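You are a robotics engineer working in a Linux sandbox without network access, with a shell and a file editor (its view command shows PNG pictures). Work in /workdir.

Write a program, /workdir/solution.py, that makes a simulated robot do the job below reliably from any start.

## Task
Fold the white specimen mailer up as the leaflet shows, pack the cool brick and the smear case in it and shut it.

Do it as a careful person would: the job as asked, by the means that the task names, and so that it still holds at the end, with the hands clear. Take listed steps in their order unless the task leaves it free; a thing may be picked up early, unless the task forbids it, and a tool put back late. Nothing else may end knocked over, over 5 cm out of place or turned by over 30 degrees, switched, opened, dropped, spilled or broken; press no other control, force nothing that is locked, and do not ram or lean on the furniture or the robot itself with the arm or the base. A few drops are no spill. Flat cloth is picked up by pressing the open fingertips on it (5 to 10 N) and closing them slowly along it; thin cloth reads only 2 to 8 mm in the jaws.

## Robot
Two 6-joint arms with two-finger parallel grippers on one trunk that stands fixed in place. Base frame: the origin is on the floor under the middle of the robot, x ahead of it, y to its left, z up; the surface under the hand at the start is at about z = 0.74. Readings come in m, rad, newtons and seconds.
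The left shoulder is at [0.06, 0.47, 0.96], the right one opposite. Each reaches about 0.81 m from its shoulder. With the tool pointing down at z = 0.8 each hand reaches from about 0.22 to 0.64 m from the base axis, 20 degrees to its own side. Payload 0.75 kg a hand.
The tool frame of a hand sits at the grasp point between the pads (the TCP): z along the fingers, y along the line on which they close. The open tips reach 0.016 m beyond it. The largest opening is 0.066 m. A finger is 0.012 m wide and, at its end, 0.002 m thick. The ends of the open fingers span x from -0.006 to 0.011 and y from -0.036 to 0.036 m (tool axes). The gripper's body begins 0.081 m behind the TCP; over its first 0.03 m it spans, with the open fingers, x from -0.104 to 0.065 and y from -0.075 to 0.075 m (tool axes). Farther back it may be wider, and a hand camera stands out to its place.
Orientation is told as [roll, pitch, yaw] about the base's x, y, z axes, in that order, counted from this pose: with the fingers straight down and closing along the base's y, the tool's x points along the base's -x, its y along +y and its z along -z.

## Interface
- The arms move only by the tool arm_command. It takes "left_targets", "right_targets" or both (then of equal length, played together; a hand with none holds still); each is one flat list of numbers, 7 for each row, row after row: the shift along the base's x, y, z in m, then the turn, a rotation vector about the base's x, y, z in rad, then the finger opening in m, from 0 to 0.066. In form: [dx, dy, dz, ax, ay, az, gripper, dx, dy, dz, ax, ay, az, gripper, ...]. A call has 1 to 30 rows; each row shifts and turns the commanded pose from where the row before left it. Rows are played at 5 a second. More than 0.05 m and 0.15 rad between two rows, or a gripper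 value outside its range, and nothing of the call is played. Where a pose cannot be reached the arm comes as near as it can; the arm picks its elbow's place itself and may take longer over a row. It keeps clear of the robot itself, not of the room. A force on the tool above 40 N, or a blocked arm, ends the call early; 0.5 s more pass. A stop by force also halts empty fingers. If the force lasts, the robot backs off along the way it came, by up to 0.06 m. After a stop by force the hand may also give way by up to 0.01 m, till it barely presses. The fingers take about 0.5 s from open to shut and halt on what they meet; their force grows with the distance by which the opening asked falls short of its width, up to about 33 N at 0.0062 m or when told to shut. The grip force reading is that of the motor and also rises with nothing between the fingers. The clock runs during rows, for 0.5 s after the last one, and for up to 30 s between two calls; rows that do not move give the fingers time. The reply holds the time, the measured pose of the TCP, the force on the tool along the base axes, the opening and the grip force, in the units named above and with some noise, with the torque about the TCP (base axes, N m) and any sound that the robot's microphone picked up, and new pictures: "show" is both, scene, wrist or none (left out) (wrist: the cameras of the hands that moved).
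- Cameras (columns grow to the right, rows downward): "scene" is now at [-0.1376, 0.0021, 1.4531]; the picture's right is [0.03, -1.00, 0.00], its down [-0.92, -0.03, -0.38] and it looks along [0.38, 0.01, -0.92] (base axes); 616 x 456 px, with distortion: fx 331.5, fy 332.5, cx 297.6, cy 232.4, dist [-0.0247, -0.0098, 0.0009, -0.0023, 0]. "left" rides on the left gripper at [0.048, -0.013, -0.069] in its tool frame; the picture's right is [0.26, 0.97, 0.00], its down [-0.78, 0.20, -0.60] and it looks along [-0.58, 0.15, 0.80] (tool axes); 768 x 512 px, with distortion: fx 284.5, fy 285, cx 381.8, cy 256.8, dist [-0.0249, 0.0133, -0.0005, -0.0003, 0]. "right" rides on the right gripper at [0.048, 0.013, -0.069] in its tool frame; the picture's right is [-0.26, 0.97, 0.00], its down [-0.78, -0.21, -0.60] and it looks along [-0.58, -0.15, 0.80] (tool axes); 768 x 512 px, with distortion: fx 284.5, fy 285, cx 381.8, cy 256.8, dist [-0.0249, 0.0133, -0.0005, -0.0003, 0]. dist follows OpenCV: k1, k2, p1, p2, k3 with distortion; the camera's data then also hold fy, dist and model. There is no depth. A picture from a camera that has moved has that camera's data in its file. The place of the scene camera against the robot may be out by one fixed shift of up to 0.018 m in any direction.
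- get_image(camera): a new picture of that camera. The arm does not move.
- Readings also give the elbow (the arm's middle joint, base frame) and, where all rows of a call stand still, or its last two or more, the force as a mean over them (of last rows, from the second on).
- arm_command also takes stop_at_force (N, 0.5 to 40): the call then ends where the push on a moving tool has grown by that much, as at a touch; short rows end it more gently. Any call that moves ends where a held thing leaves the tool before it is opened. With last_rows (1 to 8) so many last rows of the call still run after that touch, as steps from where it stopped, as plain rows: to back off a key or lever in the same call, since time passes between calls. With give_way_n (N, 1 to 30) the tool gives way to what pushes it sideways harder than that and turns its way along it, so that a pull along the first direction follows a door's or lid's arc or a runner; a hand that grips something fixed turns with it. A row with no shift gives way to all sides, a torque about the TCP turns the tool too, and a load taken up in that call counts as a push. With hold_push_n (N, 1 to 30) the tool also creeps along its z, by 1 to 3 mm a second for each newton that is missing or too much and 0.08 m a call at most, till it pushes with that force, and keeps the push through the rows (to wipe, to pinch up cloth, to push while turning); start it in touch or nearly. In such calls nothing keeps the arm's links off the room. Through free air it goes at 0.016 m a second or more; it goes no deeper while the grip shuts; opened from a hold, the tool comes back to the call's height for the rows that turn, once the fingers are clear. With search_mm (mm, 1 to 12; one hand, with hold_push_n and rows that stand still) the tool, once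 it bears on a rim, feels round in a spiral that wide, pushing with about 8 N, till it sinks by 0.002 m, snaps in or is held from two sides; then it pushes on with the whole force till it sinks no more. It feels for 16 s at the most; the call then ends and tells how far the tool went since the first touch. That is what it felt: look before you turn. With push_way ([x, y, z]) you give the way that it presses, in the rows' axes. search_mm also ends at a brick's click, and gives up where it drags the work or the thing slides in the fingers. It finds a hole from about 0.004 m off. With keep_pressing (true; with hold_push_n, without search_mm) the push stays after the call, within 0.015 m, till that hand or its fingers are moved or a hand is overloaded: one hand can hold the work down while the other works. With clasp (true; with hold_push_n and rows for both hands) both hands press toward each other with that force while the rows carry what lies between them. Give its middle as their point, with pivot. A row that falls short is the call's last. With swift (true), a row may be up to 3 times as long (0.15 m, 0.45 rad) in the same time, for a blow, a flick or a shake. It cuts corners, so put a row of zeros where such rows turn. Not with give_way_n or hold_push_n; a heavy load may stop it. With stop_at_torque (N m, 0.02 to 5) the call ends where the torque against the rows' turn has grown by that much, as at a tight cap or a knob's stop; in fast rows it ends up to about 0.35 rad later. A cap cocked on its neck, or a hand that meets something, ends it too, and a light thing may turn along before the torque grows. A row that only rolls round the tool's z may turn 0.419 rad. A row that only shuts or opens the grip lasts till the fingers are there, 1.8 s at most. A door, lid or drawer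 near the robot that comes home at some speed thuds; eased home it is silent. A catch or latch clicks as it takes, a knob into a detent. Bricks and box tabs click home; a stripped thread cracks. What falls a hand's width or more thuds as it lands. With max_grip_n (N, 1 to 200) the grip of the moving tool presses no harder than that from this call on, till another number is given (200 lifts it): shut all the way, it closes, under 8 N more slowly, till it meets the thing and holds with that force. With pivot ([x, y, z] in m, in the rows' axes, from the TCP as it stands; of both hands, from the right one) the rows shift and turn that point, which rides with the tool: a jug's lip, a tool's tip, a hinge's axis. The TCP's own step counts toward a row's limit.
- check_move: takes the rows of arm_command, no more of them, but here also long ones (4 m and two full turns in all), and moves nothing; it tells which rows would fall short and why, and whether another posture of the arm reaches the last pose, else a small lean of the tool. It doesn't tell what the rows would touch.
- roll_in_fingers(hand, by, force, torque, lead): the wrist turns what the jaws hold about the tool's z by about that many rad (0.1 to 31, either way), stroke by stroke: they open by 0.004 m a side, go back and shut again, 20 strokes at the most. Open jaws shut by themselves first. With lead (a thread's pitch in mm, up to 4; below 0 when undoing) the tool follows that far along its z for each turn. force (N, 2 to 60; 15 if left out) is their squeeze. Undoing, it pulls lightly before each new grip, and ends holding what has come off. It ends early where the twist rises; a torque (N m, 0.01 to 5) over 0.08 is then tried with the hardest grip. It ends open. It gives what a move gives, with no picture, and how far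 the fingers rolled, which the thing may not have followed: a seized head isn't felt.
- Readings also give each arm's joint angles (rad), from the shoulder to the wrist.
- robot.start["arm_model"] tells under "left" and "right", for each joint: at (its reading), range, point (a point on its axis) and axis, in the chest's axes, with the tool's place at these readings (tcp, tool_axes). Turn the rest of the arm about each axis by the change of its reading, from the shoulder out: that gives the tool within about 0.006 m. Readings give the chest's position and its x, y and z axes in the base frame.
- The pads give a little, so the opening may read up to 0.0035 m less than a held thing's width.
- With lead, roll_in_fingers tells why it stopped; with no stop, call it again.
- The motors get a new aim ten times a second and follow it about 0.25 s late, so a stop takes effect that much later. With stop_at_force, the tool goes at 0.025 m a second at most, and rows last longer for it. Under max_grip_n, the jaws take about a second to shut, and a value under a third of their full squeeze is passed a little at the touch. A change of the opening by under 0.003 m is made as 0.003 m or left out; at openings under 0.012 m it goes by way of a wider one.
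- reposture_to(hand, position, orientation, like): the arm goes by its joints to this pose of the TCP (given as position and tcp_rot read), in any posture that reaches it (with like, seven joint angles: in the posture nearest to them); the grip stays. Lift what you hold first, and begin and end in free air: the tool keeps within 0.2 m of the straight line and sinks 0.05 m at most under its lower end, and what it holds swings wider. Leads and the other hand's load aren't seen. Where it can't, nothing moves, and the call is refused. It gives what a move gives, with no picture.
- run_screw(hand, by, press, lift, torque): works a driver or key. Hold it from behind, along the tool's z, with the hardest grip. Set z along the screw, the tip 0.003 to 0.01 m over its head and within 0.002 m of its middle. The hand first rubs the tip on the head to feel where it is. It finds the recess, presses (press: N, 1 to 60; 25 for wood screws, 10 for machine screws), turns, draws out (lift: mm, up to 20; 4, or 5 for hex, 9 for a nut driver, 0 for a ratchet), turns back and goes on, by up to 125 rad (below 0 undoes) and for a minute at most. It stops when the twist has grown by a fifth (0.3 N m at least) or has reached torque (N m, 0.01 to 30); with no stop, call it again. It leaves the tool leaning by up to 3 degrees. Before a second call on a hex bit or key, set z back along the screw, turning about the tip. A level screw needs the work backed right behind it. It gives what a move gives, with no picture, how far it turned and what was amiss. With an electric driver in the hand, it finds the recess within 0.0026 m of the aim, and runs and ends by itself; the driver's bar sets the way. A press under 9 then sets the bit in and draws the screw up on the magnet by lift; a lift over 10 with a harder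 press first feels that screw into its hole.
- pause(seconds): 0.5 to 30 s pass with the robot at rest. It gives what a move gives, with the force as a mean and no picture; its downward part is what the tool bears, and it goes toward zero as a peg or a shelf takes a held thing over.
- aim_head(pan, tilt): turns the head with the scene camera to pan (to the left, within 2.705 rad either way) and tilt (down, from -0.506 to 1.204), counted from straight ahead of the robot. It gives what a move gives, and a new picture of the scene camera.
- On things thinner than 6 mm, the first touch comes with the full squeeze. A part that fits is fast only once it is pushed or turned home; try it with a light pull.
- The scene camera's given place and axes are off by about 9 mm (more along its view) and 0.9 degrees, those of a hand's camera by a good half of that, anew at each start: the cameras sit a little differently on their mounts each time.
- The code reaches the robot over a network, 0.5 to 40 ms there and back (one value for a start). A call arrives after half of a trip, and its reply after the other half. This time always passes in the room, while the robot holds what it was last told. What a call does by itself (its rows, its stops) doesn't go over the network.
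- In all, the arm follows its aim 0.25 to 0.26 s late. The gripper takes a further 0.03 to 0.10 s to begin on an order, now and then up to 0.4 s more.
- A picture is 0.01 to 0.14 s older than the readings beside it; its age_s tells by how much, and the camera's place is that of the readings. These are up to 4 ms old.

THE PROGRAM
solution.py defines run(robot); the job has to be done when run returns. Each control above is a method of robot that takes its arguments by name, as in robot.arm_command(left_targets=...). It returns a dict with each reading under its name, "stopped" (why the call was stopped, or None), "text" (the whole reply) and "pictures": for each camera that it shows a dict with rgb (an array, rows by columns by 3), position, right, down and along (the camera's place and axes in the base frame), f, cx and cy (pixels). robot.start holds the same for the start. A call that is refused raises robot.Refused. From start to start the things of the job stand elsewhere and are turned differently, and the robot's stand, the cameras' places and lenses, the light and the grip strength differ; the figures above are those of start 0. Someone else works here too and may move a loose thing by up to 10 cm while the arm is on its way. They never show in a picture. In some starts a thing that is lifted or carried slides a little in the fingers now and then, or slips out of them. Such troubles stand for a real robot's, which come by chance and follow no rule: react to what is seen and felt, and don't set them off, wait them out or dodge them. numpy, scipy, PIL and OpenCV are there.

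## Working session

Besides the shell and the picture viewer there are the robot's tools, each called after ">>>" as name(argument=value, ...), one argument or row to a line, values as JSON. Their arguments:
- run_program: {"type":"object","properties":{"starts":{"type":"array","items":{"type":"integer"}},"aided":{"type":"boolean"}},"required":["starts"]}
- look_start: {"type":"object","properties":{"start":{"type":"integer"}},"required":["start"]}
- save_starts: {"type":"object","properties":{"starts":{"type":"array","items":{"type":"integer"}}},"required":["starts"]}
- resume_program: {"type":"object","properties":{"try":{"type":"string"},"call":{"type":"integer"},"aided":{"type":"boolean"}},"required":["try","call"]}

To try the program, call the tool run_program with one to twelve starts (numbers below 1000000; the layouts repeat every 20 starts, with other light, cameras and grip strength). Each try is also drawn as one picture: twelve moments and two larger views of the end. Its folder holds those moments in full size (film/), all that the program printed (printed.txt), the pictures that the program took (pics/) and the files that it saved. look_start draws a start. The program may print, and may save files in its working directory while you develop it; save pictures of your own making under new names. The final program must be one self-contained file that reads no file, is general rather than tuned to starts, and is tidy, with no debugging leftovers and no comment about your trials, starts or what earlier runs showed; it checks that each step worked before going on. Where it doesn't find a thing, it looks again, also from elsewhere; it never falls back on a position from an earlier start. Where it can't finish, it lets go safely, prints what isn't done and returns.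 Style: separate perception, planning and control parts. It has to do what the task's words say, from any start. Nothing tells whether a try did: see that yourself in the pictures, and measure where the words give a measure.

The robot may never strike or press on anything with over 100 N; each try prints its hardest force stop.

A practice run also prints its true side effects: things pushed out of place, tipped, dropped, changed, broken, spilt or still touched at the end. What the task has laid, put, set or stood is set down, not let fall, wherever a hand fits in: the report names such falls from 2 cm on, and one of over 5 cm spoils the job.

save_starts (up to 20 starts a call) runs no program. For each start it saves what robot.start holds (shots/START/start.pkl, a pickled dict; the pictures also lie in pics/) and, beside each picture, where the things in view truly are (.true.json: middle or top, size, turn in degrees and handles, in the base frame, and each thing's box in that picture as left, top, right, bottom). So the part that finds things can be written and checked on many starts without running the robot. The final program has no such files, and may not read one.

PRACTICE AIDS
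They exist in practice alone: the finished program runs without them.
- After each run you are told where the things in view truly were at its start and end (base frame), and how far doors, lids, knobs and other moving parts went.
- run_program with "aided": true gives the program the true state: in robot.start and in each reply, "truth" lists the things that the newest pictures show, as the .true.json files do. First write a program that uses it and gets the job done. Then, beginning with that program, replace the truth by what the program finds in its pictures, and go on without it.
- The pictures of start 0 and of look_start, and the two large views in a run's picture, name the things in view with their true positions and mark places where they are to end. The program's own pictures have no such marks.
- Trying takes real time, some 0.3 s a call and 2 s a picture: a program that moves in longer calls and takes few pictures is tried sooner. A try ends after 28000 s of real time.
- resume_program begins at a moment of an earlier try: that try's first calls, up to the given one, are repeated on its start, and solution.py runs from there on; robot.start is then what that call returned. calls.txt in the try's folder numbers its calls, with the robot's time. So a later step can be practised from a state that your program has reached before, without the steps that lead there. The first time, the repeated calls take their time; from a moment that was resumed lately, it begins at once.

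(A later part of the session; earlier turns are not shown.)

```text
truly, at the end (base frame, m): white specimen mailer middle [0.399, -0.008, 0.741], turned -91.0 degrees; white specimen mailer right wall top middle [0.398, -0.104, 0.799], turned to 91.8 degrees (shut 90.0, open 0.0); white specimen mailer left wall top middle [0.401, 0.087, 0.799], turned to 91.4 degrees (shut 90.0, open 0.0); white specimen mailer right outer wall middle [0.397, -0.107, 0.771], turned to 89.5 degrees (shut 90.0, open 0.0); white specimen mailer left front ear middle [0.369, 0.087, 0.77], turned to 89.5 degrees (shut 90.0, open 0.0); white specimen mailer right inner wall middle [0.398, -0.1, 0.771], turned to 87.5 degrees (shut 90.0, open 0.0); white specimen mailer left outer wall middle [0.401, 0.09, 0.771], turned to 89.5 degrees (shut 90.0, open 0.0); white specimen mailer right lid wing middle [0.398, -0.094, 0.776], turned to 92.8 degrees (shut 90.0, open 0.0); white specimen mailer left inner wall middle [0.401, 0.083, 0.771], turned to 87.9 degrees (shut 90.0, open 0.0); white specimen mailer left lid wing middle [0.401, 0.078, 0.776], turned to 92.7 degrees (shut 90.0, open 0.0)
truly, parts that move: white specimen mailer left wall top turns from 90 (shut) to 0 (open) degrees: 0 at the start, -0.3 to 100.4 on the way, 91.4 at the end; white specimen mailer left outer wall turns from 90 (shut) to 0 (open) degrees: -0 at the start, -3.2 to 90.5 on the way, 89.5 at the end; white specimen mailer left back ear turns from 90 (shut) to 0 (open) degrees: 0 at the start, -67.5 to 154 on the way, 89.5 at the end; white specimen mailer left inner wall turns from 90 (shut) to 0 (open) degrees: 0 at the start, 0 to 106.2 on the way, 87.9 at the end; white specimen mailer right inner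 wall turns from 90 (shut) to 0 (open) degrees: 0 at the start, -0.1 to 108.3 on the way, 87.5 at the end; white specimen mailer right back ear turns from 90 (shut) to 0 (open) degrees: 0 at the start, -67.5 to 153.4 on the way, 89.5 at the end; white specimen mailer right wall top turns from 90 (shut) to 0 (open) degrees: 0 at the start, 0 to 100.5 on the way, 91.8 at the end; white specimen mailer right outer wall turns from 90 (shut) to 0 (open) degrees: -0 at the start, -0 to 90.5 on the way, 89.5 at the end
The mailer is folded, packed and shut.

start 728: the program ran to its end; ended at 1451 s after 617 calls; force stops 0; side effects: none; picture: runs/142_start728/film.png
truly, at the start (base frame, m): white specimen mailer middle [0.27, -0.028, 0.741], turned -74.0 degrees; cool brick middle [0.23, 0.35, 0.748], turned -82.0 degrees; white specimen mailer inside top [0.274, -0.026, 0.743], turned -74.0 degrees; smear case middle [0.459, -0.21, 0.748], turned -139.0 degrees; white specimen mailer right back ear middle [0.384, -0.119, 0.741], turned to 0.0 degrees (shut 90.0, open 0.0); white specimen mailer right outer wall middle [0.305, -0.15, 0.741], turned to -0.0 degrees (shut 90.0, open 0.0); white specimen mailer left back ear middle [0.317, 0.111, 0.741], turned to 0.0 degrees (shut 90.0, open 0.0); white specimen mailer right wall top middle [0.314, -0.181, 0.741], turned to 0.0 degrees (shut 90.0, open 0.0); white specimen mailer left lid wing middle [0.403, 0.124, 0.741], turned to 0.0 degrees (shut 90.0, open 0.0); white specimen mailer back wall middle [0.352, -0.004, 0.741], turned to -0.0 degrees (shut 90.0, open 0.0); white specimen mailer right inner wall middle [0.323, -0.212, 0.741], turned to 0.0 degrees (shut 90.0, open 0.0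); white specimen mailer left outer wall middle [0.234, 0.095, 0.741], turned to -0.0 degrees (shut 90.0, open 0.0); white specimen mailer left wall top middle [0.225, 0.126, 0.741], turned to 0.0 degrees (shut 90.0, open 0.0); white specimen mailer right front ear middle [0.222, -0.166, 0.741], turned to -0.0 degrees (shut 90.0, open 0.0); white specimen mailer right lid wing middle [0.463, -0.085, 0.741], turned to 0.0 degrees (shut 90.0, open 0.0); white specimen mailer left inner wall middle [0.217, 0.157, 0.741], turned to 0.0 degrees (shut 90.0, open 0.0)
truly, at the end (base frame, m): white specimen mailer middle [0.395, -0.005, 0.741], turned -91.0 degrees; white specimen mailer right wall top middle [0.393, -0.1, 0.799], turned to 91.1 degrees (shut 90.0, open 0.0); white specimen mailer left wall top middle [0.396, 0.09, 0.799], turned to 92.5 degrees (shut 90.0, open 0.0); white specimen mailer left front ear middle [0.364, 0.09, 0.77], turned to 89.5 degrees (shut 90.0, open 0.0); white specimen mailer right outer wall middle [0.393, -0.104, 0.771], turned to 89.5 degrees (shut 90.0, open 0.0); white specimen mailer left outer wall middle [0.396, 0.093, 0.771], turned to 89.5 degrees (shut 90.0, open 0.0); white specimen mailer right inner wall middle [0.393, -0.097, 0.771], turned to 88.2 degrees (shut 90.0, open 0.0); white specimen mailer right lid wing middle [0.393, -0.092, 0.776], turned to 91.6 degrees (shut 90.0, open 0.0); white specimen mailer left inner wall middle [0.396, 0.086, 0.771], turned to 86.8 degrees (shut 90.0, open 0.0); white specimen mailer left lid wing middle [0.396, 0.081, 0.776], turned to 93.0 degrees (shut 90.0, open 0.0)
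truly, parts that move: white specimen mailer right back ear turns from 90 (shut) to 0 (open) degrees: 0 at the start, -61.9 to 154 on the way, 89.5 at the end; white specimen mailer right outer wall turns from 90 (shut) to 0 (open) degrees: -0 at the start, -0 to 90.5 on the way, 89.5 at the end; white specimen mailer left back ear turns from 90 (shut) to 0 (open) degrees: 0 at the start, -61.9 to 152.5 on the way, 89.5 at the end; white specimen mailer right wall top turns from 90 (shut) to 0 (open) degrees: 0 at the start, 0 to 100.2 on the way, 91.1 at the end; white specimen mailer left lid wing turns from 90 (shut) to 0 (open) degrees: 0 at the start, 0 to 159 on the way, 93 at the end; white specimen mailer back wall turns from 90 (shut) to 0 (open) degrees: -0 at the start, -0 to 91.3 on the way, 91.3 at the end; white specimen mailer right inner wall turns from 90 (shut) to 0 (open) degrees: 0 at the start, -0.5 to 110.1 on the way, 88.2 at the end; white specimen mailer left outer wall turns from 90 (shut) to 0 (open) degrees: -0 at the start, -1.8 to 90.5 on the way, 89.5 at the end
The mailer is folded, packed and shut.

start 729: the program ran to its end; ended at 1465 s after 614 calls; force stops 0; side effects: none; picture: runs/142_start729/film.png
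truly, at the start (base frame, m): white specimen mailer middle [0.309, 0.097, 0.741], turned -86.0 degrees; cool brick middle [0.395, 0.396, 0.748], turned 88.0 degrees; white specimen mailer inside top [0.313, 0.097, 0.743], turned -86.0 degrees; smear case middle [0.449, -0.249, 0.748], turned -138.0 degrees; white specimen mailer right wall top middle [0.32, -0.062, 0.741], turned to 0.0 degrees (shut 90.0, open 0.0); white specimen mailer right inner wall middle [0.323, -0.094, 0.741], turned to 0.0 degrees (shut 90.0, open 0.0); white specimen mailer right outer wall middle [0.318, -0.03, 0.741], turned to -0.0 degrees (shut 90.0, open 0.0); white specimen mailer right back ear middle [0.402, -0.017, 0.741], turned to 0.0 degrees (shut 90.0, open 0.0); white specimen mailer right front ear middle [0.234, -0.028, 0.741], turned to -0.0 degrees (shut 90.0, open 0.0); white specimen mailer right lid wing middle [0.487, 0.001, 0.741], turned to 0.0 degrees (shut 90.0, open 0.0); white specimen mailer back wall middle [0.395, 0.103, 0.741], turned to -0.0 degrees (shut 90.0, open 0.0); white specimen mailer left back ear middle [0.385, 0.223, 0.741], turned to 0.0 degrees (shut 90.0, open 0.0); white specimen mailer left lid wing middle [0.472, 0.217, 0.741], turned to 0.0 degrees (shut 90.0, open 0.0); white specimen mailer left inner wall middle [0.296, 0.288, 0.741], turned to 0.0 degrees (shut 90.0, open 0.0); white specimen mailer front wall middle [0.224, 0.091, 0.741], turned to 0.0 degrees (shut 90.0, open 0.0); white specimen mailer left wall top middle [0.298, 0.257, 0.741], turned to 0.0 degrees (shut 90.0, open 0.0)
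truly, at the end (base frame, m): white specimen mailer middle [0.403, -0.005, 0.741], turned -91.0 degrees; white specimen mailer right wall top middle [0.401, -0.1, 0.799], turned to 91.2 degrees (shut 90.0, open 0.0); white specimen mailer left wall top middle [0.404, 0.09, 0.799], turned to 92.0 degrees (shut 90.0, open 0.0); white specimen mailer right outer wall middle [0.401, -0.103, 0.771], turned to 89.5 degrees (shut 90.0, open 0.0); white specimen mailer left front ear middle [0.372, 0.091, 0.77], turned to 89.5 degrees (shut 90.0, open 0.0); white specimen mailer right inner wall middle [0.401, -0.096, 0.771], turned to 88.0 degrees (shut 90.0, open 0.0); white specimen mailer left outer wall middle [0.404, 0.094, 0.771], turned to 89.5 degrees (shut 90.0, open 0.0); white specimen mailer right lid wing middle [0.402, -0.091, 0.776], turned to 92.9 degrees (shut 90.0, open 0.0); white specimen mailer left inner wall middle [0.404, 0.087, 0.771], turned to 87.3 degrees (shut 90.0, open 0.0); white specimen mailer left lid wing middle [0.404, 0.081, 0.776], turned to 92.8 degrees (shut 90.0, open 0.0)
truly, parts that move: white specimen mailer right wall top turns from 90 (shut) to 0 (open) degrees: 0 at the start, 0 to 100 on the way, 91.2 at the end; white specimen mailer right inner wall turns from 90 (shut) to 0 (open) degrees: 0 at the start, -0.9 to 109.1 on the way, 88 at the end; white specimen mailer right outer wall turns from 90 (shut) to 0 (open) degrees: -0 at the start, -0 to 90.6 on the way, 89.5 at the end; white specimen mailer right back ear turns from 90 (shut) to 0 (open) degrees: 0 at the start, -47.9 to 154.2 on the way, 89.5 at the end; white specimen mailer right front ear turns from 90 (shut) to 0 (open) degrees: -0 at the start, -26.2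 to 150.5 on the way, 89.5 at the end; white specimen mailer right lid wing turns from 90 (shut) to 0 (open) degrees: 0 at the start, -4.8 to 158.1 on the way, 92.9 at the end; white specimen mailer back wall turns from 90 (shut) to 0 (open) degrees: -0 at the start, -0 to 91.3 on the way, 91.3 at the end; white specimen mailer left back ear turns from 90 (shut) to 0 (open) degrees: 0 at the start, -47.9 to 154.8 on the way, 89.5 at the end
Setback while trying to pack the cool brick: the cool brick is not in the jaws
Setback while trying to pack the smear case: the smear case is not in the jaws
The mailer is folded, packed and shut.

start 730: the program ran to its end; ended at 1521 s after 632 calls; force stops 0; side effects: none; picture: runs/142_start730/film.png
truly, at the start (base frame, m): white specimen mailer middle [0.331, -0.074, 0.741], turned -68.0 degrees; cool brick middle [0.456, 0.178, 0.748], turned -4.0 degrees; white specimen mailer inside top [0.334, -0.073, 0.743], turned -68.0 degrees; smear case middle [0.233, -0.435, 0.748], turned -73.0 degrees; white specimen mailer right inner wall middle [0.402, -0.252, 0.741], turned to 0.0 degrees (shut 90.0, open 0.0); white specimen mailer right wall top middle [0.391, -0.222, 0.741], turned to 0.0 degrees (shut 90.0, open 0.0); white specimen mailer left back ear middle [0.364, 0.068, 0.741], turned to 0.0 degrees (shut 90.0, open 0.0); white specimen mailer left outer wall middle [0.283, 0.044, 0.741], turned to -0.0 degrees (shut 90.0, open 0.0); white specimen mailer left wall top middle [0.271, 0.074, 0.741], turned to 0.0 degrees (shut 90.0, open 0.0); white specimen mailer right outer wall middle [0.378, -0.192, 0.741], turned to -0.0 degrees (shut 90.0, open 0.0); white specimen mailer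 right back ear middle [0.454, -0.154, 0.741], turned to 0.0 degrees (shut 90.0, open 0.0); white specimen mailer left inner wall middle [0.259, 0.104, 0.741], turned to 0.0 degrees (shut 90.0, open 0.0); white specimen mailer left lid wing middle [0.448, 0.09, 0.741], turned to 0.0 degrees (shut 90.0, open 0.0); white specimen mailer back wall middle [0.41, -0.042, 0.741], turned to -0.0 degrees (shut 90.0, open 0.0); white specimen mailer left front ear middle [0.208, 0.005, 0.741], turned to -0.0 degrees (shut 90.0, open 0.0); white specimen mailer right front ear middle [0.298, -0.217, 0.741], turned to -0.0 degrees (shut 90.0, open 0.0)
truly, at the end (base frame, m): white specimen mailer middle [0.391, -0.003, 0.741], turned -91.0 degrees; white specimen mailer right wall top middle [0.39, -0.098, 0.799], turned to 92.5 degrees (shut 90.0, open 0.0); white specimen mailer left wall top middle [0.393, 0.092, 0.799], turned to 91.8 degrees (shut 90.0, open 0.0); white specimen mailer right outer wall middle [0.39, -0.102, 0.771], turned to 89.5 degrees (shut 90.0, open 0.0); white specimen mailer left front ear middle [0.361, 0.093, 0.77], turned to 89.5 degrees (shut 90.0, open 0.0); white specimen mailer left outer wall middle [0.393, 0.096, 0.771], turned to 89.5 degrees (shut 90.0, open 0.0); white specimen mailer right inner wall middle [0.39, -0.094, 0.771], turned to 86.7 degrees (shut 90.0, open 0.0); white specimen mailer right lid wing middle [0.39, -0.089, 0.776], turned to 93.4 degrees (shut 90.0, open 0.0); white specimen mailer left inner wall middle [0.393, 0.088, 0.771], turned to 87.5 degrees (shut 90.0, open 0.0); white specimen mailer left lid wing middle [0.393, 0.083, 0.776], turned to 91.9 degrees (shut 90.0, open 0.0)
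truly, parts that move: white specimen mailer right inner wall turns from 90 (shut) to 0 (open) degrees: 0 at the start, -0.1 to 99.1 on the way, 86.7 at the end; white specimen mailer right wall top turns from 90 (shut) to 0 (open) degrees: 0 at the start, 0 to 100.2 on the way, 92.5 at the end; white specimen mailer left back ear turns from 90 (shut) to 0 (open) degrees: 0 at the start, -67.6 to 152.9 on the way, 89.5 at the end; white specimen mailer left outer wall turns from 90 (shut) to 0 (open) degrees: -0 at the start, -1.3 to 90.5 on the way, 89.5 at the end; white specimen mailer left wall top turns from 90 (shut) to 0 (open) degrees: 0 at the start, -0.4 to 100.4 on the way, 91.8 at the end; white specimen mailer right outer wall turns from 90 (shut) to 0 (open) degrees: -0 at the start, -0 to 90.5 on the way, 89.5 at the end; white specimen mailer right back ear turns from 90 (shut) to 0 (open) degrees: 0 at the start, -67.6 to 154.4 on the way, 89.5 at the end; white specimen mailer left inner wall turns from 90 (shut) to 0 (open) degrees: 0 at the start, 0 to 106.2 on the way, 87.5 at the end
The mailer is folded, packed and shut.

start 731: the program crashed; ended at 98 s after 63 calls; force stops 0; side effects: none; picture: runs/142_start731/film.png
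truly, at the start (base frame, m): white specimen mailer middle [0.356, -0.022, 0.741], turned -120.0 degrees; cool brick middle [0.508, 0.377, 0.748], turned -9.0 degrees; white specimen mailer inside top [0.36, -0.024, 0.743], turned -120.0 degrees; smear case middle [0.465, -0.331, 0.748], turned -63.0 degrees; white specimen mailer left front ear middle [0.344, 0.124, 0.741], turned to -0.0 degrees (shut 90.0, open 0.0); white specimen mailer right outer wall middle [0.292, -0.132, 0.741], turned to -0.0 degrees (shut 90.0, open 0.0); white specimen mailer right back ear middle [0.369, -0.168, 0.741], turned to 0.0 degrees (shut 90.0, open 0.0); white specimen mailer right wall top middle [0.276, -0.16, 0.741], turned to 0.0 degrees (shut 90.0, open 0.0); white specimen mailer left outer wall middle [0.42, 0.088, 0.741], turned to -0.0 degrees (shut 90.0, open 0.0); white specimen mailer right inner wall middle [0.26, -0.188, 0.741], turned to 0.0 degrees (shut 90.0, open 0.0); white specimen mailer left wall top middle [0.436, 0.116, 0.741], turned to 0.0 degrees (shut 90.0, open 0.0); white specimen mailer front wall middle [0.282, 0.021, 0.741], turned to 0.0 degrees (shut 90.0, open 0.0); white specimen mailer left inner wall middle [0.452, 0.143, 0.741], turned to 0.0 degrees (shut 90.0, open 0.0); white specimen mailer right front ear middle [0.223, -0.084, 0.741], turned to -0.0 degrees (shut 90.0, open 0.0); white specimen mailer back wall middle [0.43, -0.065, 0.741], turned to -0.0 degrees (shut 90.0, open 0.0); white specimen mailer right lid wing middle [0.449, -0.201, 0.741], turned to 0.0 degrees (shut 90.0, open 0.0)
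truly, at the end (base frame, m): white specimen mailer middle [0.356, -0.022, 0.741], turned -120.0 degrees; cool brick middle [0.508, 0.377, 0.748], turned -9.0 degrees; white specimen mailer inside top [0.36, -0.024, 0.743], turned -120.0 degrees; smear case middle [0.465, -0.333, 0.748], turned -61.0 degrees; white specimen mailer right lid wing middle [0.449, -0.201, 0.741], turned to 0.0 degrees (shut 90.0, open 0.0); white specimen mailer right back ear middle [0.369, -0.168, 0.741], turned to 0.0 degrees (shut 90.0, open 0.0); white specimen mailer right inner wall middle [0.26, -0.188, 0.741], turned to 0.0 degrees (shut 90.0, open 0.0); white specimen mailer right wall top middle [0.276, -0.16, 0.741], turned to 0.0 degrees (shut 90.0, open 0.0); white specimen mailer right outer wall middle [0.292, -0.132, 0.741], turned to -0.0 degrees (shut 90.0, open 0.0); white specimen mailer tuck flap middle [0.572, -0.148, 0.741], turned to -0.0 degrees (shut 90.0, open 0.0); white specimen mailer lid middle [0.503, -0.107, 0.741], turned to -0.0 degrees (shut 90.0, open 0.0); white specimen mailer back wall middle [0.43, -0.065, 0.741], turned to -0.0 degrees (shut 90.0, open 0.0); white specimen mailer right front ear middle [0.223, -0.084, 0.741], turned to -0.0 degrees (shut 90.0, open 0.0); white specimen mailer left front ear middle [0.344, 0.124, 0.741], turned to -0.0 degrees (shut 90.0, open 0.0); white specimen mailer left inner wall middle [0.452, 0.143, 0.741], turned to 0.0 degrees (shut 90.0, open 0.0); white specimen mailer left wall top middle [0.436, 0.116, 0.741], turned to 0.0 degrees (shut 90.0, open 0.0)
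truly, parts that move: white specimen mailer left front ear turns from 90 (shut) to 0 (open) degrees: -0 at the start, -0 to -0 on the way, -0 at the end; white specimen mailer right outer wall turns from 90 (shut) to 0 (open) degrees: -0 at the start, -0 to -0 on the way, -0 at the end; white specimen mailer right back ear turns from 90 (shut) to 0 (open) degrees: 0 at the start, 0 to 0 on the way, 0 at the end; white specimen mailer right wall top turns from 90 (shut) to 0 (open) degrees: 0 at the start, 0 to 0 on the way, 0 at the end; white specimen mailer left outer wall turns from 90 (shut) to 0 (open) degrees: -0 at the start, -0 to -0 on the way, -0 at the end; white specimen mailer right inner wall turns from 90 (shut) to 0 (open) degrees: 0 at the start, 0 to 0 on the way, 0 at the end; white specimen mailer left wall top turns from 90 (shut) to 0 (open) degrees: 0 at the start, 0 to 0 on the way, 0 at the end; white specimen mailer front wall turns from 90 (shut) to 0 (open) degrees: 0 at the start, 0 to 0 on the way, 0 at the end
Traceback (most recent call last):
  File "solution.py", line 2458, in run
    job.work()
    ~~~~~~~~^^
  File "solution.py", line 2437, in work
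    self.prepare()
    ~~~~~~~~~~~~^^
  File "solution.py", line 2396, in prepare
    self.achieve(f"set the {item.name} aside", lambda _: self.set_aside(item),
    ~~~~~~~~~~~~^^^^^^^^^^^^^^^^^^^^^^^^^^^^^^^^^^^^^^^^^^^^^^^^^^^^^^^^^^^^^^
  File "solution.py", line 2376, in achieve
    attempt(number)
    ~~~~~~~^^^^^^^^
  File "solution.py", line 2396, in <lambda>
    self.achieve(f"set the {item.name} aside", lambda _: self.set_aside(item),
                                                         ~~~~~~~~~~~~~~^^^^^^
  File "solution.py", line 2240, in set_aside
    self.set_down(item, spot)
    ~~~~~~~~~~~~~^^^^^^^^^^^^
  File "solution.py", line 1786, in set_down
    self.check_load(hand, item)
    ~~~~~~~~~~~~~~~^^^^^^^^^^^^
  File "solution.py", line 1721, in check_load
    if self.load(hand) is not item:
       ~~~~~~~~~^^^^^^
  File "solution.py", line 1715, in load
    if abs(self.rig.arms[hand].width - item.size[1]) < 7 * MM:
           ~~~~~~~~~~~~~^^^^^^
KeyError: None
```

```bash
cd /workdir; cat src/e_job.py
```

```text
# ======================================================================================
# Basic skills
# ======================================================================================

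class Workbench:
    """The rig together with what is known of the things on the table: looking, and the basic moves."""

    def __init__(self, rig):
        self.rig = rig
        self.mailer = None                               # as last seen, and as the moves since should have left it
        self.last_seen = dict.fromkeys(CREASES, 0.0)     # its creases when it was last measured
        self.certainty = 0.0                             # the share of its edges that were then found
        self.last_glimpse = Pose()                       # its pose when the scene camera last saw it alone
        self.stack_top = np.array([-MM, 0, CARD])        # where in the mailer the next item is to lie
        self.items = [Item("cool brick", "blue", mm(100, 52, 16)), Item("smear case", "red", mm(84, 40, 16))]

    @property
    def angles(self):
        return self.mailer.angles

    # ---- looking ----

    def find_blank(self):
        """The scene camera's view of the flat blank, and roughly where that lies."""
        middle = table_pose(0.35, 0, 0)
        for pan, tilt in ((0.0, 0.95), (0.35, 1.05), (-0.35, 1.05)):
            self.rig.take(self.rig.robot.aim_head(pan=pan, tilt=tilt))
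            self.wait(0.5)
            view = self.rig.look("scene")
            _, du, dv, turn, _ = match_blank(view, middle, 0.3, np.radians(np.arange(-60, 61, 4)))
            blank = middle @ table_pose(du, dv, turn, 0)
            sighting = Sighting(view, blank)
            if sighting.good:
                return sighting, blank
        raise Setback("the flat mailer is not to be seen")

    def survey(self):
        """Finds the flat blank and uses it to calibrate the arms and the cameras."""
        rig = self.rig
        self.park()
        first, blank = self.find_blank()
        sightings = [first]
        for hand in HANDS:
            for pose in survey_poses(hand, blank):
                self.move(hand, pose, OPEN)
                self.wait(0.5)
                sightings.append(Sighting(rig.look(hand), blank))
            self.move(hand, parked(hand))
        if Sighting(rig.look("scene"), blank).camera.inverse().gap(first.camera.inverse())[0] > 6 * MM:
            raise Setback("the mailer was moved")
        sightings = [sighting for sighting in sightings if sighting.good]
        blank, strains = rig.calibration.solve(sightings, blank)
        for arm in rig.arms.values():
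            arm.restart()
        agreeing = [sighting.view.camera for sighting, strain in zip(sightings, strains) if strain < 3]
        self.note("strains", strains.round(1))
        if min(agreeing.count(hand) for hand in HANDS) < 4:
            raise Setback("the pictures of the mailer do not agree")
        self.mailer = Mailer(blank)

    def measure(self, *creases):
        """Updates the mailer's pose and the given creases from the scene camera and the hands that stand back."""
        cameras = [hand for hand in HANDS
                   if self.rig.tool(hand).near(self.mailer.pose @ watching(hand), 0.08, 0.5) and not self.load(hand)]
        views = [self.rig.look(camera) for camera in ("scene", *cameras)]
        mailer, self.certainty = track_mailer(views, shape_guesses(self.mailer, self.last_seen), creases)
        if self.certainty < 0.45:
            raise Setback("the mailer is not to be seen")
        if mailer.angles["lid"] > 64 and len(cameras) == 2:
            mailer = settle_lid(views, mailer)
        self.mailer, self.last_seen = mailer, dict(mailer.angles)

    def confirm_place(self):
        """Makes sure that nobody has moved the mailer while a hand was on its way."""
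        mailer = locate_mailer(self.rig.look("scene"), self.mailer)
        if mailer is None:
            return
        known, self.last_glimpse = (self.mailer.pose, self.last_glimpse), mailer.pose
        if not any(mailer.pose.near(pose, 5 * MM, 0.05) for pose in known) or not mailer.pose.near(known[0], 15 * MM, 0.15):
            self.mailer = mailer
            raise Setback("the mailer was moved")

    def find(self, item):
        """Searches the table for an item with the scene camera, then with the hands' cameras."""
        self.park()
        for camera, pose in [("scene", None)] + [(hand, pose) for hand in HANDS for pose in lookout_poses(hand)]:
            if pose is not None:
                self.move(OTHER[camera], parked(OTHER[camera]))
                self.move(camera, pose)
            item.pose = locate_item(self.rig.look(camera), item, np.array([0.38, 0, TABLE_Z]), (0.16, 0.6), self.mailer)
            if self.mailer.holds(item):
                item.pose = item.pose.shifted((0, 0, self.stack_top[2]))
                self.look_at(item, camera)
            if item.pose is not None:
                return
        raise Setback(f"the {item.name} is not to be seen")

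    # ---- moving through free air ----

    def room(self, hand, but=None):
        things = [thing for thing in [self.mailer, *self.items] if thing not in (None, but) and thing.pose is not None]
        points = np.vstack([np.zeros((0, 3))] + [thing.points() for thing in things])
        other = OTHER[hand]
        return Room(hand, points, self.rig.joints(other), self.rig.arms[other].width, self.load(hand))

    def move(self, hand, pose, opening=None):
        """Takes a hand to a pose, round everything that is in the way; the jaws widen only once they have room."""
        arm, room = self.rig.arms[hand], self.room(hand)
        opening = arm.grip if opening is None else opening
        end = inverse(hand, pose)
        if end is None or joint_margin(end) < 0.04:
            raise Setback(f"the {hand} hand cannot reach {np.round(pose.p, 3)}")
        path = plan_transit(room, self.rig.joints(hand), end, max(opening, arm.width))
        cramped = takewhile(lambda q: opening > arm.grip and room.gap(q, opening) < 8 * MM, path[:-3])
        self.rig.swing(hand, path, [arm.grip for _ in cramped] + [opening])

    def move_both(self, poses):
        """Opens the hands and takes them to their poses, first the one that has reached farther across."""
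        for hand in sorted(poses, key=lambda hand: SIDE[hand] * (self.rig.tool(hand) @ mm(0, 0, -100) - poses[hand].p)[1]):
            if not self.rig.tool(hand).near(poses[hand], 0.02, 0.15):
                self.move(hand, poses[hand], None if self.load(hand) else OPEN)

    def stand_back(self, *hands):
        self.move_both({hand: self.mailer.pose @ watching(hand) for hand in hands})

    def park(self):
        self.move_both({hand: parked(hand) for hand in HANDS})

    def slide(self, hand, *shifts):
        """Shifts a hand in straight lines, each shift counted from where it is now."""
        start = self.rig.goal(hand)
        self.rig.follow({hand: [start.shifted(shift) for shift in shifts]}, step=12 * MM, free=True)

    def draw_back(self, hand, distance):
        self.slide(hand, -distance * self.rig.goal(hand).R[:, 2])

    def withdraw(self):
        """After a setback: lets go of the card and takes the hands out of the work, the higher one first."""
        rig = self.rig
        for hand in sorted(HANDS, key=lambda hand: -rig.tool(hand).p[2]):
            arm = rig.arms[hand]
            arm.restart()
            if self.room(hand).gap(rig.joints(hand), arm.width) < 15 * MM:
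                with suppress(Setback):
                    if arm.grip < arm.width - MM and not self.load(hand):
                        rig.grip({hand: arm.width + 0.015}, max_grip_n=200)
                    back = -rig.goal(hand).R[:, 2] + (0, 0, 0.2)
                    self.slide(hand, 0.01 * back, 0.065 * back)

    def wait(self, seconds):
        self.rig.take(self.rig.robot.pause(seconds=seconds))

    # ---- touching ----

    def lead(self, hand, poses, step_mm, pushes=None, openings=None, free=False):
        """Leads one hand through poses given in the mailer's frame, as are the pushes."""
        frame = self.mailer.pose
        self.rig.follow({hand: [frame @ pose for pose in poses]}, None if openings is None else {hand: openings},
                        step_mm * MM, free, None if pushes is None else {hand: np.array(pushes) @ frame.R.T})

    def trail(self, hand):
        """How far a hand's fingertips are from where they were sent."""
        return self.rig.tool(hand) @ TIP - self.rig.goal(hand) @ TIP

    def relax(self, hand):
        self.rig.follow({hand: [self.rig.tool(hand)]})

    def insist(self, hand):
        """Pushes harder till a loaded hand no longer trails sideways, where the arm is soft; gives the push."""
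        rig, goal = self.rig, self.rig.goal(hand)
        sideways = unit(np.cross((0, 0, 1), goal.p - shoulder(hand)))
        for _ in range(4):
            trail = self.trail(hand) @ sideways
            if abs(trail) < 1.5 * MM:
                break
            rig.follow({hand: [goal] * 2}, pushes={hand: rig.arms[hand].push - np.clip(200 * trail, -2, 2) * sideways})
        return self.mailer.pose.R.T @ rig.arms[hand].push

    def land(self, poses, force):
        """Sets fingertips down from just above and presses; gives how far above its pose each hand came to rest."""
        rig, rises = self.rig, dict.fromkeys(poses, 0.0)

        def press(forces):
            rig.follow({hand: [pose.shifted((0, 0, rises[hand] + z)) for z in mm(1.5, 0, 0)] for hand, pose in poses.items()},
                       step=2 * MM, pushes={hand: np.outer((0.2, 0.6, 1), (0, 0, -forces[hand])) for hand in poses})

        rig.follow({hand: [pose.shifted(mm(0, 0, 6))] for hand, pose in poses.items()}, step=6 * MM, free=True)
        probing = {hand: max(force, 3 * MM / rig.arms[hand].softness()) for hand in poses}
        for _ in range(4):
            press(probing)
            rises = {hand: rise + self.trail(hand)[2] for hand, rise in rises.items()}
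            if max(abs(self.trail(hand)[2]) for hand in poses) < MM:
                break
        if max(probing.values()) > force + 1:
            press(dict.fromkeys(poses, force))
        for hand in poses:
            rig.arms[hand].holding = True
        self.note("landed", {hand: round(rise / MM, 1) for hand, rise in rises.items()})
        return rises

    def approach(self, hand, pose, opening):
        """Brings a hand to a pose in the frame of the mailer, which nothing holds yet."""
        self.move(hand, self.mailer.pose @ pose, opening)
        self.confirm_place()

    def hold(self, hand, u, v, R, opening=0.0, force=13):
        """Holds the mailer down at a point of a panel that lies flat."""
        pose = touching(mm(u, v, CARD / MM), R, opening)
        self.approach(hand, pose.shifted(mm(0, 0, 25)), opening)
        self.land({hand: self.mailer.pose @ pose}, force)

    def bear_on_wall(self, hand, u, v, lean):
        """Presses on the top of a finished side wall with the side of a finger."""
        s = SIDE[hand]
        pose = touching(mm(u, v * s, 61.5), attitude(0, lean * s, 0))
        self.approach(hand, pose.shifted(mm(0, 5 * s, 22)), 0.0)
        self.land({hand: self.mailer.pose @ pose}, 11)

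    def leave_wall(self, hand):
        self.rig.follow({hand: [self.rig.goal(hand), self.rig.tool(hand).shifted(mm(0, 0, 1))]}, free=True)
        self.draw_back(hand, 0.035)

    def lead_braced(self, hand, poses, step_mm, pushes):
        """Leads a hand that pushes along the table, while the holding hand, soft sideways, leans against that push."""
        rig, holder, frame = self.rig, OTHER[hand], self.mailer.pose
        pushes, held = np.array(pushes) @ frame.R.T, rig.goal(holder)
        sideways = unit(np.cross((0, 0, 1), held.p - shoulder(holder)))
        braces = -0.45 * np.outer(pushes @ sideways, sideways) + rig.arms[holder].push * (0, 0, 1)
        rig.follow({hand: [frame @ pose for pose in poses], holder: [held]}, step=step_mm * MM,
                   pushes={hand: pushes, holder: braces})

    def lift_off(self, *hands):
        start = {hand: self.rig.tool(hand) for hand in hands}
        self.rig.follow({hand: [self.rig.goal(hand), start[hand].shifted(mm(0, 0, 4)), start[hand].shifted(mm(0, 0, 25))]
                         for hand in hands}, step=10 * MM, free=True)

    def pinch(self, hand):
        """Shuts the jaws on a panel."""
        self.rig.grip({hand: 0.0})
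        self.check_pinch(hand)

    def check_pinch(self, hand):
        if self.rig.arms[hand].width < 0.8 * MM:
            raise Setback(f"the {hand} hand does not hold the card")

    def pinch_wall(self, hand):
        """Holds the mailer by a finished side wall; gives the hand's pose in the mailer's frame."""
        pose = placed(mm(-22, SIDE[hand] * 95, 32), attitude(-28, 0, 0))
        self.approach(hand, pose @ Pose(mm(0, 0, -55)), 0.034)
        self.lead(hand, [pose], 8, free=True)
        self.pinch(hand)
        return pose

    def let_go_wall(self, hand):
        self.relax(hand)
        self.rig.grip({hand: 0.03})
        self.draw_back(hand, 0.055)

    # ---- carrying the items ----

    def load(self, hand):
        """The item that a hand carries, if it is still between the jaws."""
        for item in self.items:
            if item.hand == hand:
                if abs(self.rig.arms[hand].width - item.size[1]) < 7 * MM:
                    return item
                item.hand = None
        return None

    def check_load(self, hand, item):
        if self.load(hand) is not item:
            raise Setback(f"the {item.name} is not in the jaws")

    def pick(self, item):
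        """Takes an item from where it lies, unless a hand carries it already."""
        if item.hand and self.load(item.hand):
            return
        if item.pose is None:
            self.find(item)
        rig, hand = self.rig, nearer_hand(item)
        grip = self.reach_over(item, hand)
        grasp = item.pose @ grip
        rig.follow({hand: [grasp.shifted(mm(0, 0, 65)), grasp.shifted(mm(0, 0, 25))]}, step=12 * MM, free=True)
        rig.follow({hand: [grasp]}, step=4 * MM)
        rig.grip({hand: 0.0}, rows=2, max_grip_n=14)
        item.pose, item.hand, item.grip = None, hand, grip
        self.check_load(hand, item)

    def reach_over(self, item, hand):
        """Brings the open hand over an item, following it if it is found elsewhere; gives the grip to take."""
        for _ in range(7):
            if self.mailer.holds(item):
                grip, opening = boxed_grip(hand, self.mailer.pose.inverse() @ item.pose), item.size[1] + 10 * MM
            else:
                grip, opening = easiest(self.room(hand, but=item), [item.pose], block_grips(hand), OPEN), OPEN
            if grip is None:
                self.nudge(item, hand)
            elif self.hover(item, hand, item.pose @ grip, opening):
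                return grip
        raise Setback(f"the {hand} hand finds no grip on the {item.name}")

    def hover(self, item, hand, pose, opening):
        """Brings a hand above a pose at an item; tells whether the item still lies as it did."""
        expected = item.pose
        self.move(hand, pose.shifted(mm(0, 0, 80) + 0.025 * pose.R[:, 0] * (1, 1, 0)), opening)
        self.look_at(item, hand)
        return item.pose.near(expected, 10 * MM, 0.2)

    def nudge(self, item, hand):
        """Drags an item that lies too cramped for the jaws toward open table or the mailer's middle, by a fingertip."""
        touch = easiest(self.room(hand, but=item), [Pose()], fingertip_poses(hand, item), 0.0)
        if touch is None:
            item.pose = None
            raise Setback(f"the {hand} hand cannot get at the {item.name}")
        if not self.hover(item, hand, touch, 0.0):
            return
        goal = self.mailer.pose @ self.stack_top if self.mailer.holds(item) else (0.38, 0.4 * SIDE[hand], 0)
        way = unit((goal - item.pose.p) * (1, 1, 0))
        shift = min(0.06, (goal - item.pose.p) @ way) * way
        self.land({hand: touch}, 5)
        self.rig.follow({hand: [self.rig.goal(hand).shifted(shift)]}, step=5 * MM, pushes={hand: 2 * way - (0, 0, 5)})
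        item.pose = item.pose.shifted(shift)
        self.lift_off(hand)

    def look_at(self, item, camera):
        """Updates the pose of an item from a camera that has it in view."""
        expected, item.pose = item.pose, locate_item(self.rig.look(camera), item, item.pose.p, 0.1, self.mailer)
        if item.pose is None:
            raise Setback(f"the {item.name} is not where it was")
        if item.pose.R[:, 0] @ expected.R[:, 0] < 0:
            item.pose = item.pose @ Pose(R=rot_z(np.pi))

    def set_down(self, item, pose):
        """Lowers a carried item from above `pose` till it rests, lets go of it and looks where it lies."""
        hand = item.hand
        self.check_load(hand, item)
        self.land({hand: pose @ item.grip}, 3)
        self.check_load(hand, item)
        self.rig.grip({hand: self.rig.arms[hand].width + 7 * MM}, max_grip_n=200)
        item.pose, item.hand = pose, None
        self.slide(hand, mm(0, 0, 30), mm(-8, 0, 80))
        self.look_at(item, hand)
```

```bash
cd /workdir; cat src/g_job.py; sed -n '395,600p' src/f_fold.py
```

```text
# ======================================================================================
# The job
# ======================================================================================

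BACK_EARS = ("left back ear", "right back ear")
EARS = BACK_EARS + ("left front ear", "right front ear")
FOLDING_HALF_WIDTH = 0.31


class Job(Folder):
    """The steps in the leaflet's order; each is attempted till the pictures show that it is done."""

    def note(self, *args):
        pass

    def achieve(self, aim, attempt, done, creases=(), tries=5):
        """`attempt` and `done` are told how many attempts have gone before."""
        for number in range(tries):
            if done(number):
                return
            try:
                attempt(number)
            except Setback as setback:
                print(f"Setback while trying to {aim}: {setback}")
                self.withdraw()
            if creases:
                self.inspect(*creases)
        if not done(tries):
            raise Unfinished(aim)

    def bend(self, aim, attempt, least, creases):
        """Gets creases to their least angles; each new attempt bends further, and is let off with a little less."""
        self.achieve(aim, lambda number: attempt(3 * min(number, 2)),
                     lambda number: all(self.angles[crease] > angle - max(number - 1, 0) for crease, angle in least.items()),
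                     {*least, *creases})

    def prepare(self):
        self.achieve("find the mailer", lambda _: self.survey(), lambda _: self.mailer is not None)
        for item in self.items:
            self.achieve(f"find the {item.name}", lambda _: self.find(item), lambda _: item.pose is not None)
        for item in self.items:
            self.achieve(f"set the {item.name} aside", lambda _: self.set_aside(item),
                         lambda _: item.pose is not None and np.abs(item.points()[:, 1]).min() > FOLDING_HALF_WIDTH, tries=8)

    def walls(self):
        self.achieve("crease the back wall", lambda _: self.crease_back(), lambda _: self.angles["back"] > 28,
                     ("back", "lid"), tries=10)
        self.bend("crease the front wall", lambda _: self.crease_front(), {"front": 20}, WALLS)
        self.bend("fold the back wall up", self.fold_back, {"back": 82}, WALLS + BACK_EARS)
        self.bend("fold the front wall up", self.fold_front, {"front": 84}, WALLS + EARS)

    def ears(self):
        for hand in HANDS:
            self.bend(f"fold the {hand} ears in", lambda further: self.fold_ears(hand, further),
                      {f"{hand} back ear": 84, f"{hand} front ear": 84}, WALLS)
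        self.bend("stand the walls upright", self.square_walls, {"front": 85, "back": 82}, WALLS)

    def side(self, hand):
        self.achieve(f"make the {hand} wall", lambda _: self.advance_flap(hand), lambda _: self.is_latched(hand),
                     (*WALLS, f"{hand} outer", f"{hand} inner"), tries=16)
        self.angles.update(flap_angles(hand, 90, 88, 92))

    def packing(self):
        for item in self.items:
            self.achieve(f"pack the {item.name}", lambda _: self.pack(item), lambda _: self.mailer.holds(item, 5 * MM),
                         WALLS, tries=8)
            self.stack_top = np.clip(self.mailer.pose.inverse() @ item.points().mean(0), mm(-6, -20, 0), mm(5, 20, 60))
            item.pose = None

    def closing(self):
        self.bend("fold the tuck flap", self.fold_tuck, {"tuck": 52}, ["lid"])
        for hand in ("right", "left"):
            self.bend(f"fold the {hand} wing in", lambda further: self.fold_wing(hand, further), {f"{hand} wing": 86}, ["lid"])
        top = self.items[-1]
        with suppress(Unfinished):
            self.achieve(f"move the {top.name} off the wall", lambda _: self.nudge(top, nearer_hand(top)),
                         lambda _: not self.blocks_lid(top), WALLS, tries=3)
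        top.pose = None
        self.achieve("shut the lid", lambda _: self.shut_lid(), lambda _: self.angles["back"] + self.angles["lid"] > 179,
                     (*WALLS, "tuck"))

    def work(self):
        self.prepare()
        self.walls()
        self.ears()
        self.side("right")
        self.side("left")
        self.packing()
        self.closing()

    def clear_hands(self):
        """Puts down what is still carried and takes the hands away from the work."""
        self.withdraw()
        for item in filter(None, map(self.load, HANDS)):
            with suppress(Setback):
                self.set_aside(item)
        with suppress(Setback):
            self.park()


def run(robot):
    job = Job(Rig(robot))
    try:
        job.work()
        print("The mailer is folded, packed and shut.")
    except Unfinished as aim:
        print(f"Not done: could not {aim}, nor what comes after it.")
    job.clear_hands()
            self.move(hand, self.mailer.pose @ walls[0] @ pose @ Pose(mm(0, 0, -45)), opening)
            self.lead(hand, [walls[0] @ pose], 6)
            self.note("astride")
            self.lead(hand, [wall @ pose for wall in walls], 4, [0.6 * k * wall.R[:, 2] for k, wall in enumerate(walls)])
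            self.note("upright")
            presses = [[(80, 62, 100, 60, 2, 7), (80, 56, 100, 60, 10, 7), (80, 55, 100, 60, 16, 7), (80, 54, 100, 60, 21, 7)]] * 2
        roll([(48, 63, 100.6, 15, 1, 3), (66, 63, 100, 38, 2, 4)])
        self.angles.update(flap_angles(hand, 52, 45, 55))
        for press in presses:
            roll(press)
            self.wait(5)
            self.note("squared")
        roll([(80, 52, 102, 54, 12, 1), (79, 44, 101, 35, 8, 1), (79, 32, 101, 22, 4, 0)])
        self.wait(3)
        self.note("half")
        roll([(77, 18, 101, 10, 2, 0), (76, 14, 101, 0, 2, 0), (87, 12, 100, 0, 0, 0)])
        self.angles.update(flap_angles(hand, 90, 81, 99))
        self.note("down")

    def has_clicked(self):
        return self.rig.sounds.count("click") >= 2

    def hook_flap(self, hand):
        """Grips the double wall and rocks the hand inward, which shears the inner wall's tabs down into their slots."""
        self.lead(hand, [wall_grip(hand, 33)], 6, openings=[0.016], free=True)
        self.rig.grip({hand: 0.0}, max_grip_n=20)
        self.note("gripped")
        self.lift_off(OTHER[hand])
        self.stand_back(OTHER[hand])
        for _ in range(4):
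            self.rig.grip({hand: 0.0}, max_grip_n=30)
            self.lead(hand, [wall_grip(hand, 33, rock) for rock in (0, 12, 24)], 2, [(0, 0, -10)])
            self.note("rocked")
            self.relax(hand)
            if self.has_clicked():
                break
            self.rig.grip({hand: self.rig.arms[hand].width + 5 * MM})
            self.lead(hand, [wall_grip(hand, 33)], 4, openings=[0.014], free=True)
        self.rig.grip({hand: 0.03}, max_grip_n=200)
        self.lead(hand, [wall_grip(hand, 45), wall_grip(hand, 85)], 10, openings=[0.036], free=True)

    def latch_flap(self, hand):
        """Presses on the inner wall's top till both tabs have clicked."""
        self.bear_on_wall(hand, 0, 80, 62)
        self.presses += 1
        for force in (14, 17, 20, 23, 26):
            self.note("pressed")
            if self.rig.arms[hand].force[2] > 27 or (force > 20 and self.has_clicked()):
                break
            self.rig.follow({hand: [self.rig.goal(hand)] * 3}, pushes={hand: np.outer((2, 1, 0), (0, 0, 1)) - (0, 0, force)})
        self.leave_wall(hand)

    # ---- packing ----

    def set_aside(self, item):
        """Moves an item out of the room that the folding needs."""
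        self.pick(item)
        hand = item.hand
        others = [other.pose.p for other in self.items if other.pose is not None]
        spots = [table_pose(x, 0.44 * SIDE[hand], turn, self.mailer.pose.p[2])
                 for x in (0.36, 0.30, 0.44, 0.50) for turn in np.radians(np.arange(0, 360, 30))]
        spot = max((spot for spot in spots if all(np.linalg.norm(spot.p - p) > 0.11 for p in others)),
                   key=lambda spot: min(0.4, *(ease(hand, (spot @ item.grip).shifted((0, 0, z))) for z in (0, 0.08)))
                   - 0.02 * (spot @ item.grip).gap(self.rig.tool(hand))[1] - abs(spot.p[0] - 0.36))
        self.slide(hand, mm(0, 0, 35))
        self.move(hand, (spot @ item.grip).shifted(mm(0, 0, 30)))
        self.set_down(item, spot)

    def pack(self, item):
        """Lays an item in the middle of the mailer, on what is in there already, with its length from side to side."""
        self.pick(item)
        hand = item.hand
        self.slide(hand, mm(0, 0, 85))
        self.check_load(hand, item)
        self.stand_back(OTHER[hand])
        self.measure()
        u, v, level = self.stack_top
        spot = max((table_pose(u, v, turn, level) for turn in (-np.pi / 2, np.pi / 2)),
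                   key=lambda spot: -SIDE[hand] * (spot @ item.grip).R[1, 2])
        tool = spot @ item.grip
        self.approach(hand, tool.shifted(mm(-8, 0, 85)), None)
        self.check_load(hand, item)
        self.lead(hand, [tool.shifted(mm(-4, 0, 45)), tool.shifted(mm(0, 0, 18))], 8, free=True)
        self.set_down(item, self.mailer.pose @ spot)

    def blocks_lid(self, item):
        """Looks whether the uppermost item has slid up to a wall, where the lid's flaps go in."""
        foot = self.mailer.pose @ (self.stack_top - (0, 0, item.size[2]))
        item.pose = locate_item(self.rig.look("left"), item, foot, 0.06, self.mailer)
        return self.mailer.holds(item) and not self.mailer.holds(item, 12 * MM)

    # ---- the lid ----

    def turn_flap(self, hand, name, grip, deepest, rest):
        """Pinches a flap of the lid with the hand at `grip` (in the flat blank) and turns it about its crease."""
        def pinch(angle):
            return panel_poses({**self.angles, name: angle})[name] @ grip

        start, away = max(self.angles[name], 22), Pose(mm(0, 0, -55))
        self.move(hand, self.mailer.pose @ pinch(start) @ away, 0.06)
        self.lead(hand, [pinch(start)], 8, free=True)
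        self.pinch(hand)
        self.lead(hand, [pinch(angle) for angle in np.linspace(start, deepest, 9)[1:]], 8)
        self.angles[name] = rest
        self.wait(6)
        self.lead(hand, [pinch(angle) for angle in np.linspace(deepest, rest, 4)[1:]], 10)
        self.rig.grip({hand: 0.03})
        self.lead(hand, [pinch(rest) @ away], 10, free=True)

    def hold_wall(self, hand):
        self.bring_to(CLOSING_PLACE, 11 * MM)
        self.lead(hand, [self.pinch_wall(hand)], 2, [(0, 0, -8)])

    def fold_tuck(self, further):
        self.hold_wall("left")
        grip = placed(mm(243, -50, 1.4), rot_z(np.radians(24)) @ attitude(0, -90, 180))
        self.turn_flap("right", "tuck", grip, 115 + further, 66)
        self.let_go_wall("left")

    def fold_wing(self, hand, further):
        """Turns a wing in, then squeezes it far over toward the lid."""
        s, wing = SIDE[hand], f"{hand} wing"
        self.hold_wall(OTHER[hand])
        R = attitude(0, 90 * s, 0)
        if self.angles[wing] < 50:
            self.turn_flap(hand, wing, placed(mm(162, s * 111, 1.4), rot_z(np.radians(-35 * s)) @ R), 104, 58)
        lid = panel_poses(self.angles)["lid"]

        def pad(v, z, opening):
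            return lid @ placed(mm(178, s * v, z), R, TIP + (0, np.sign(R[2, 1]) * opening * MM / 2, 0))

        def go(knots, step, free=False):
            self.lead(hand, [pad(*row) for row in knots], step, openings=[row[2] * MM for row in knots], free=free)

        squeezed = 2 + 49.4 * np.sin(np.radians(157 + further))
        self.move(hand, self.mailer.pose @ pad(150, 26, 60), 0.06)
        go([(125, 26, 60)], 8, True)
        go([(105, 28, 60), (92, 34, 60), (78, 36, 56), (50, 33, 45), (36, 31, 38)], 5)
        go([(36, squeezed, squeezed)], 3)
        self.angles[wing] = 91
        self.wait(6)
        go([(36, 45, 48), (45, 61, 66), (45, 61, 66), (150, 61, 66)], 8, True)
        self.let_go_wall(OTHER[hand])

    def shut_lid(self):
        """Pulls the lid down with one finger while the other turns the tuck flap in behind the front wall."""
        def hand_attitude(lid, tilt):
            return rot_y(np.radians(-tilt)) @ attitude(0, np.interp(lid, (0, 50), (35, 6)), -90)

        def pull(lid, tilt, opening=OPEN):
            return against({**self.angles, "lid": lid}, "lid", (212, 0), hand_attitude(lid, tilt), opening, (1, 0, 0))

        def astride(lid, tuck, depth):
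            poses = panel_poses({**self.angles, "lid": lid, "tuck": tuck})
            behind, before = poses["lid"] @ mm(210, 0, 0), poses["tuck"] @ mm(TUCK_U / MM + depth, 0, 0)
            across = behind - before
            R, opening = hand_attitude(lid, np.degrees(np.arctan2(across[2], across[0]))), np.linalg.norm(across)
            return placed(before, R, lowest_corner(R, opening, (-1, 0, 0))), opening

        self.bring_to(CLOSING_PLACE, 11 * MM)
        self.bear_on_wall("right", -5, 90.5, 75)
        start = self.angles["lid"]
        first = pull(start - 10, 0)
        self.move("left", self.mailer.pose @ first @ Pose(mm(0, 0, -70)), OPEN)
        self.lead("left", [first], 8, free=True)
        self.angles["back"] = 89
        if start < 68:
            arc = [lid for lid in (0, 15, 30, 45) if lid > start] + [54]
            self.lead("left", [pull(lid, 0) for lid in arc], 6, [-2.3 * rot_y(np.radians(-lid))[:, 0] for lid in arc])
            self.angles["lid"] = 40
            self.note("pulled")
            poses, openings = zip(*[astride(54, *row) for row in ((66, 34), (85, 36), (100, 36), (116, 36))])
            self.lead("left", poses, 4, [(-1, 0, -2), (1, 0, -3), (1.5, 0, -3), (1.8, 0, -3)], openings)
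            self.note("turned")
            push = self.insist("left")
            self.note("insisted", push)
            poses, openings = zip(*[astride(*row) for row in ((62, 114, 33), (70, 104, 27), (76, 94, 20))])
            self.lead("left", poses, 3, [push * (0.7, 0.7, 1), (0.5, 0, -2.5), (0, 0, -2)], openings)
            self.note("entered")
        self.lead("left", [pull(78, 20, 0.06), pull(82, 10, 0.06)], 5, [(0, 0, -1.5)], [0.06])
        push = self.insist("left") * (1, 1, 0)
        self.note("low", push)
        self.angles.update(lid=90, tuck=88)
        self.lead("left", [pull(91, 5, 0.06)] * 2, 4, [push - (0, 0, 4), push - (0, 0, 10)])
        self.leave_wall("right")
        self.wait(3)
        self.lift_off("left")
```

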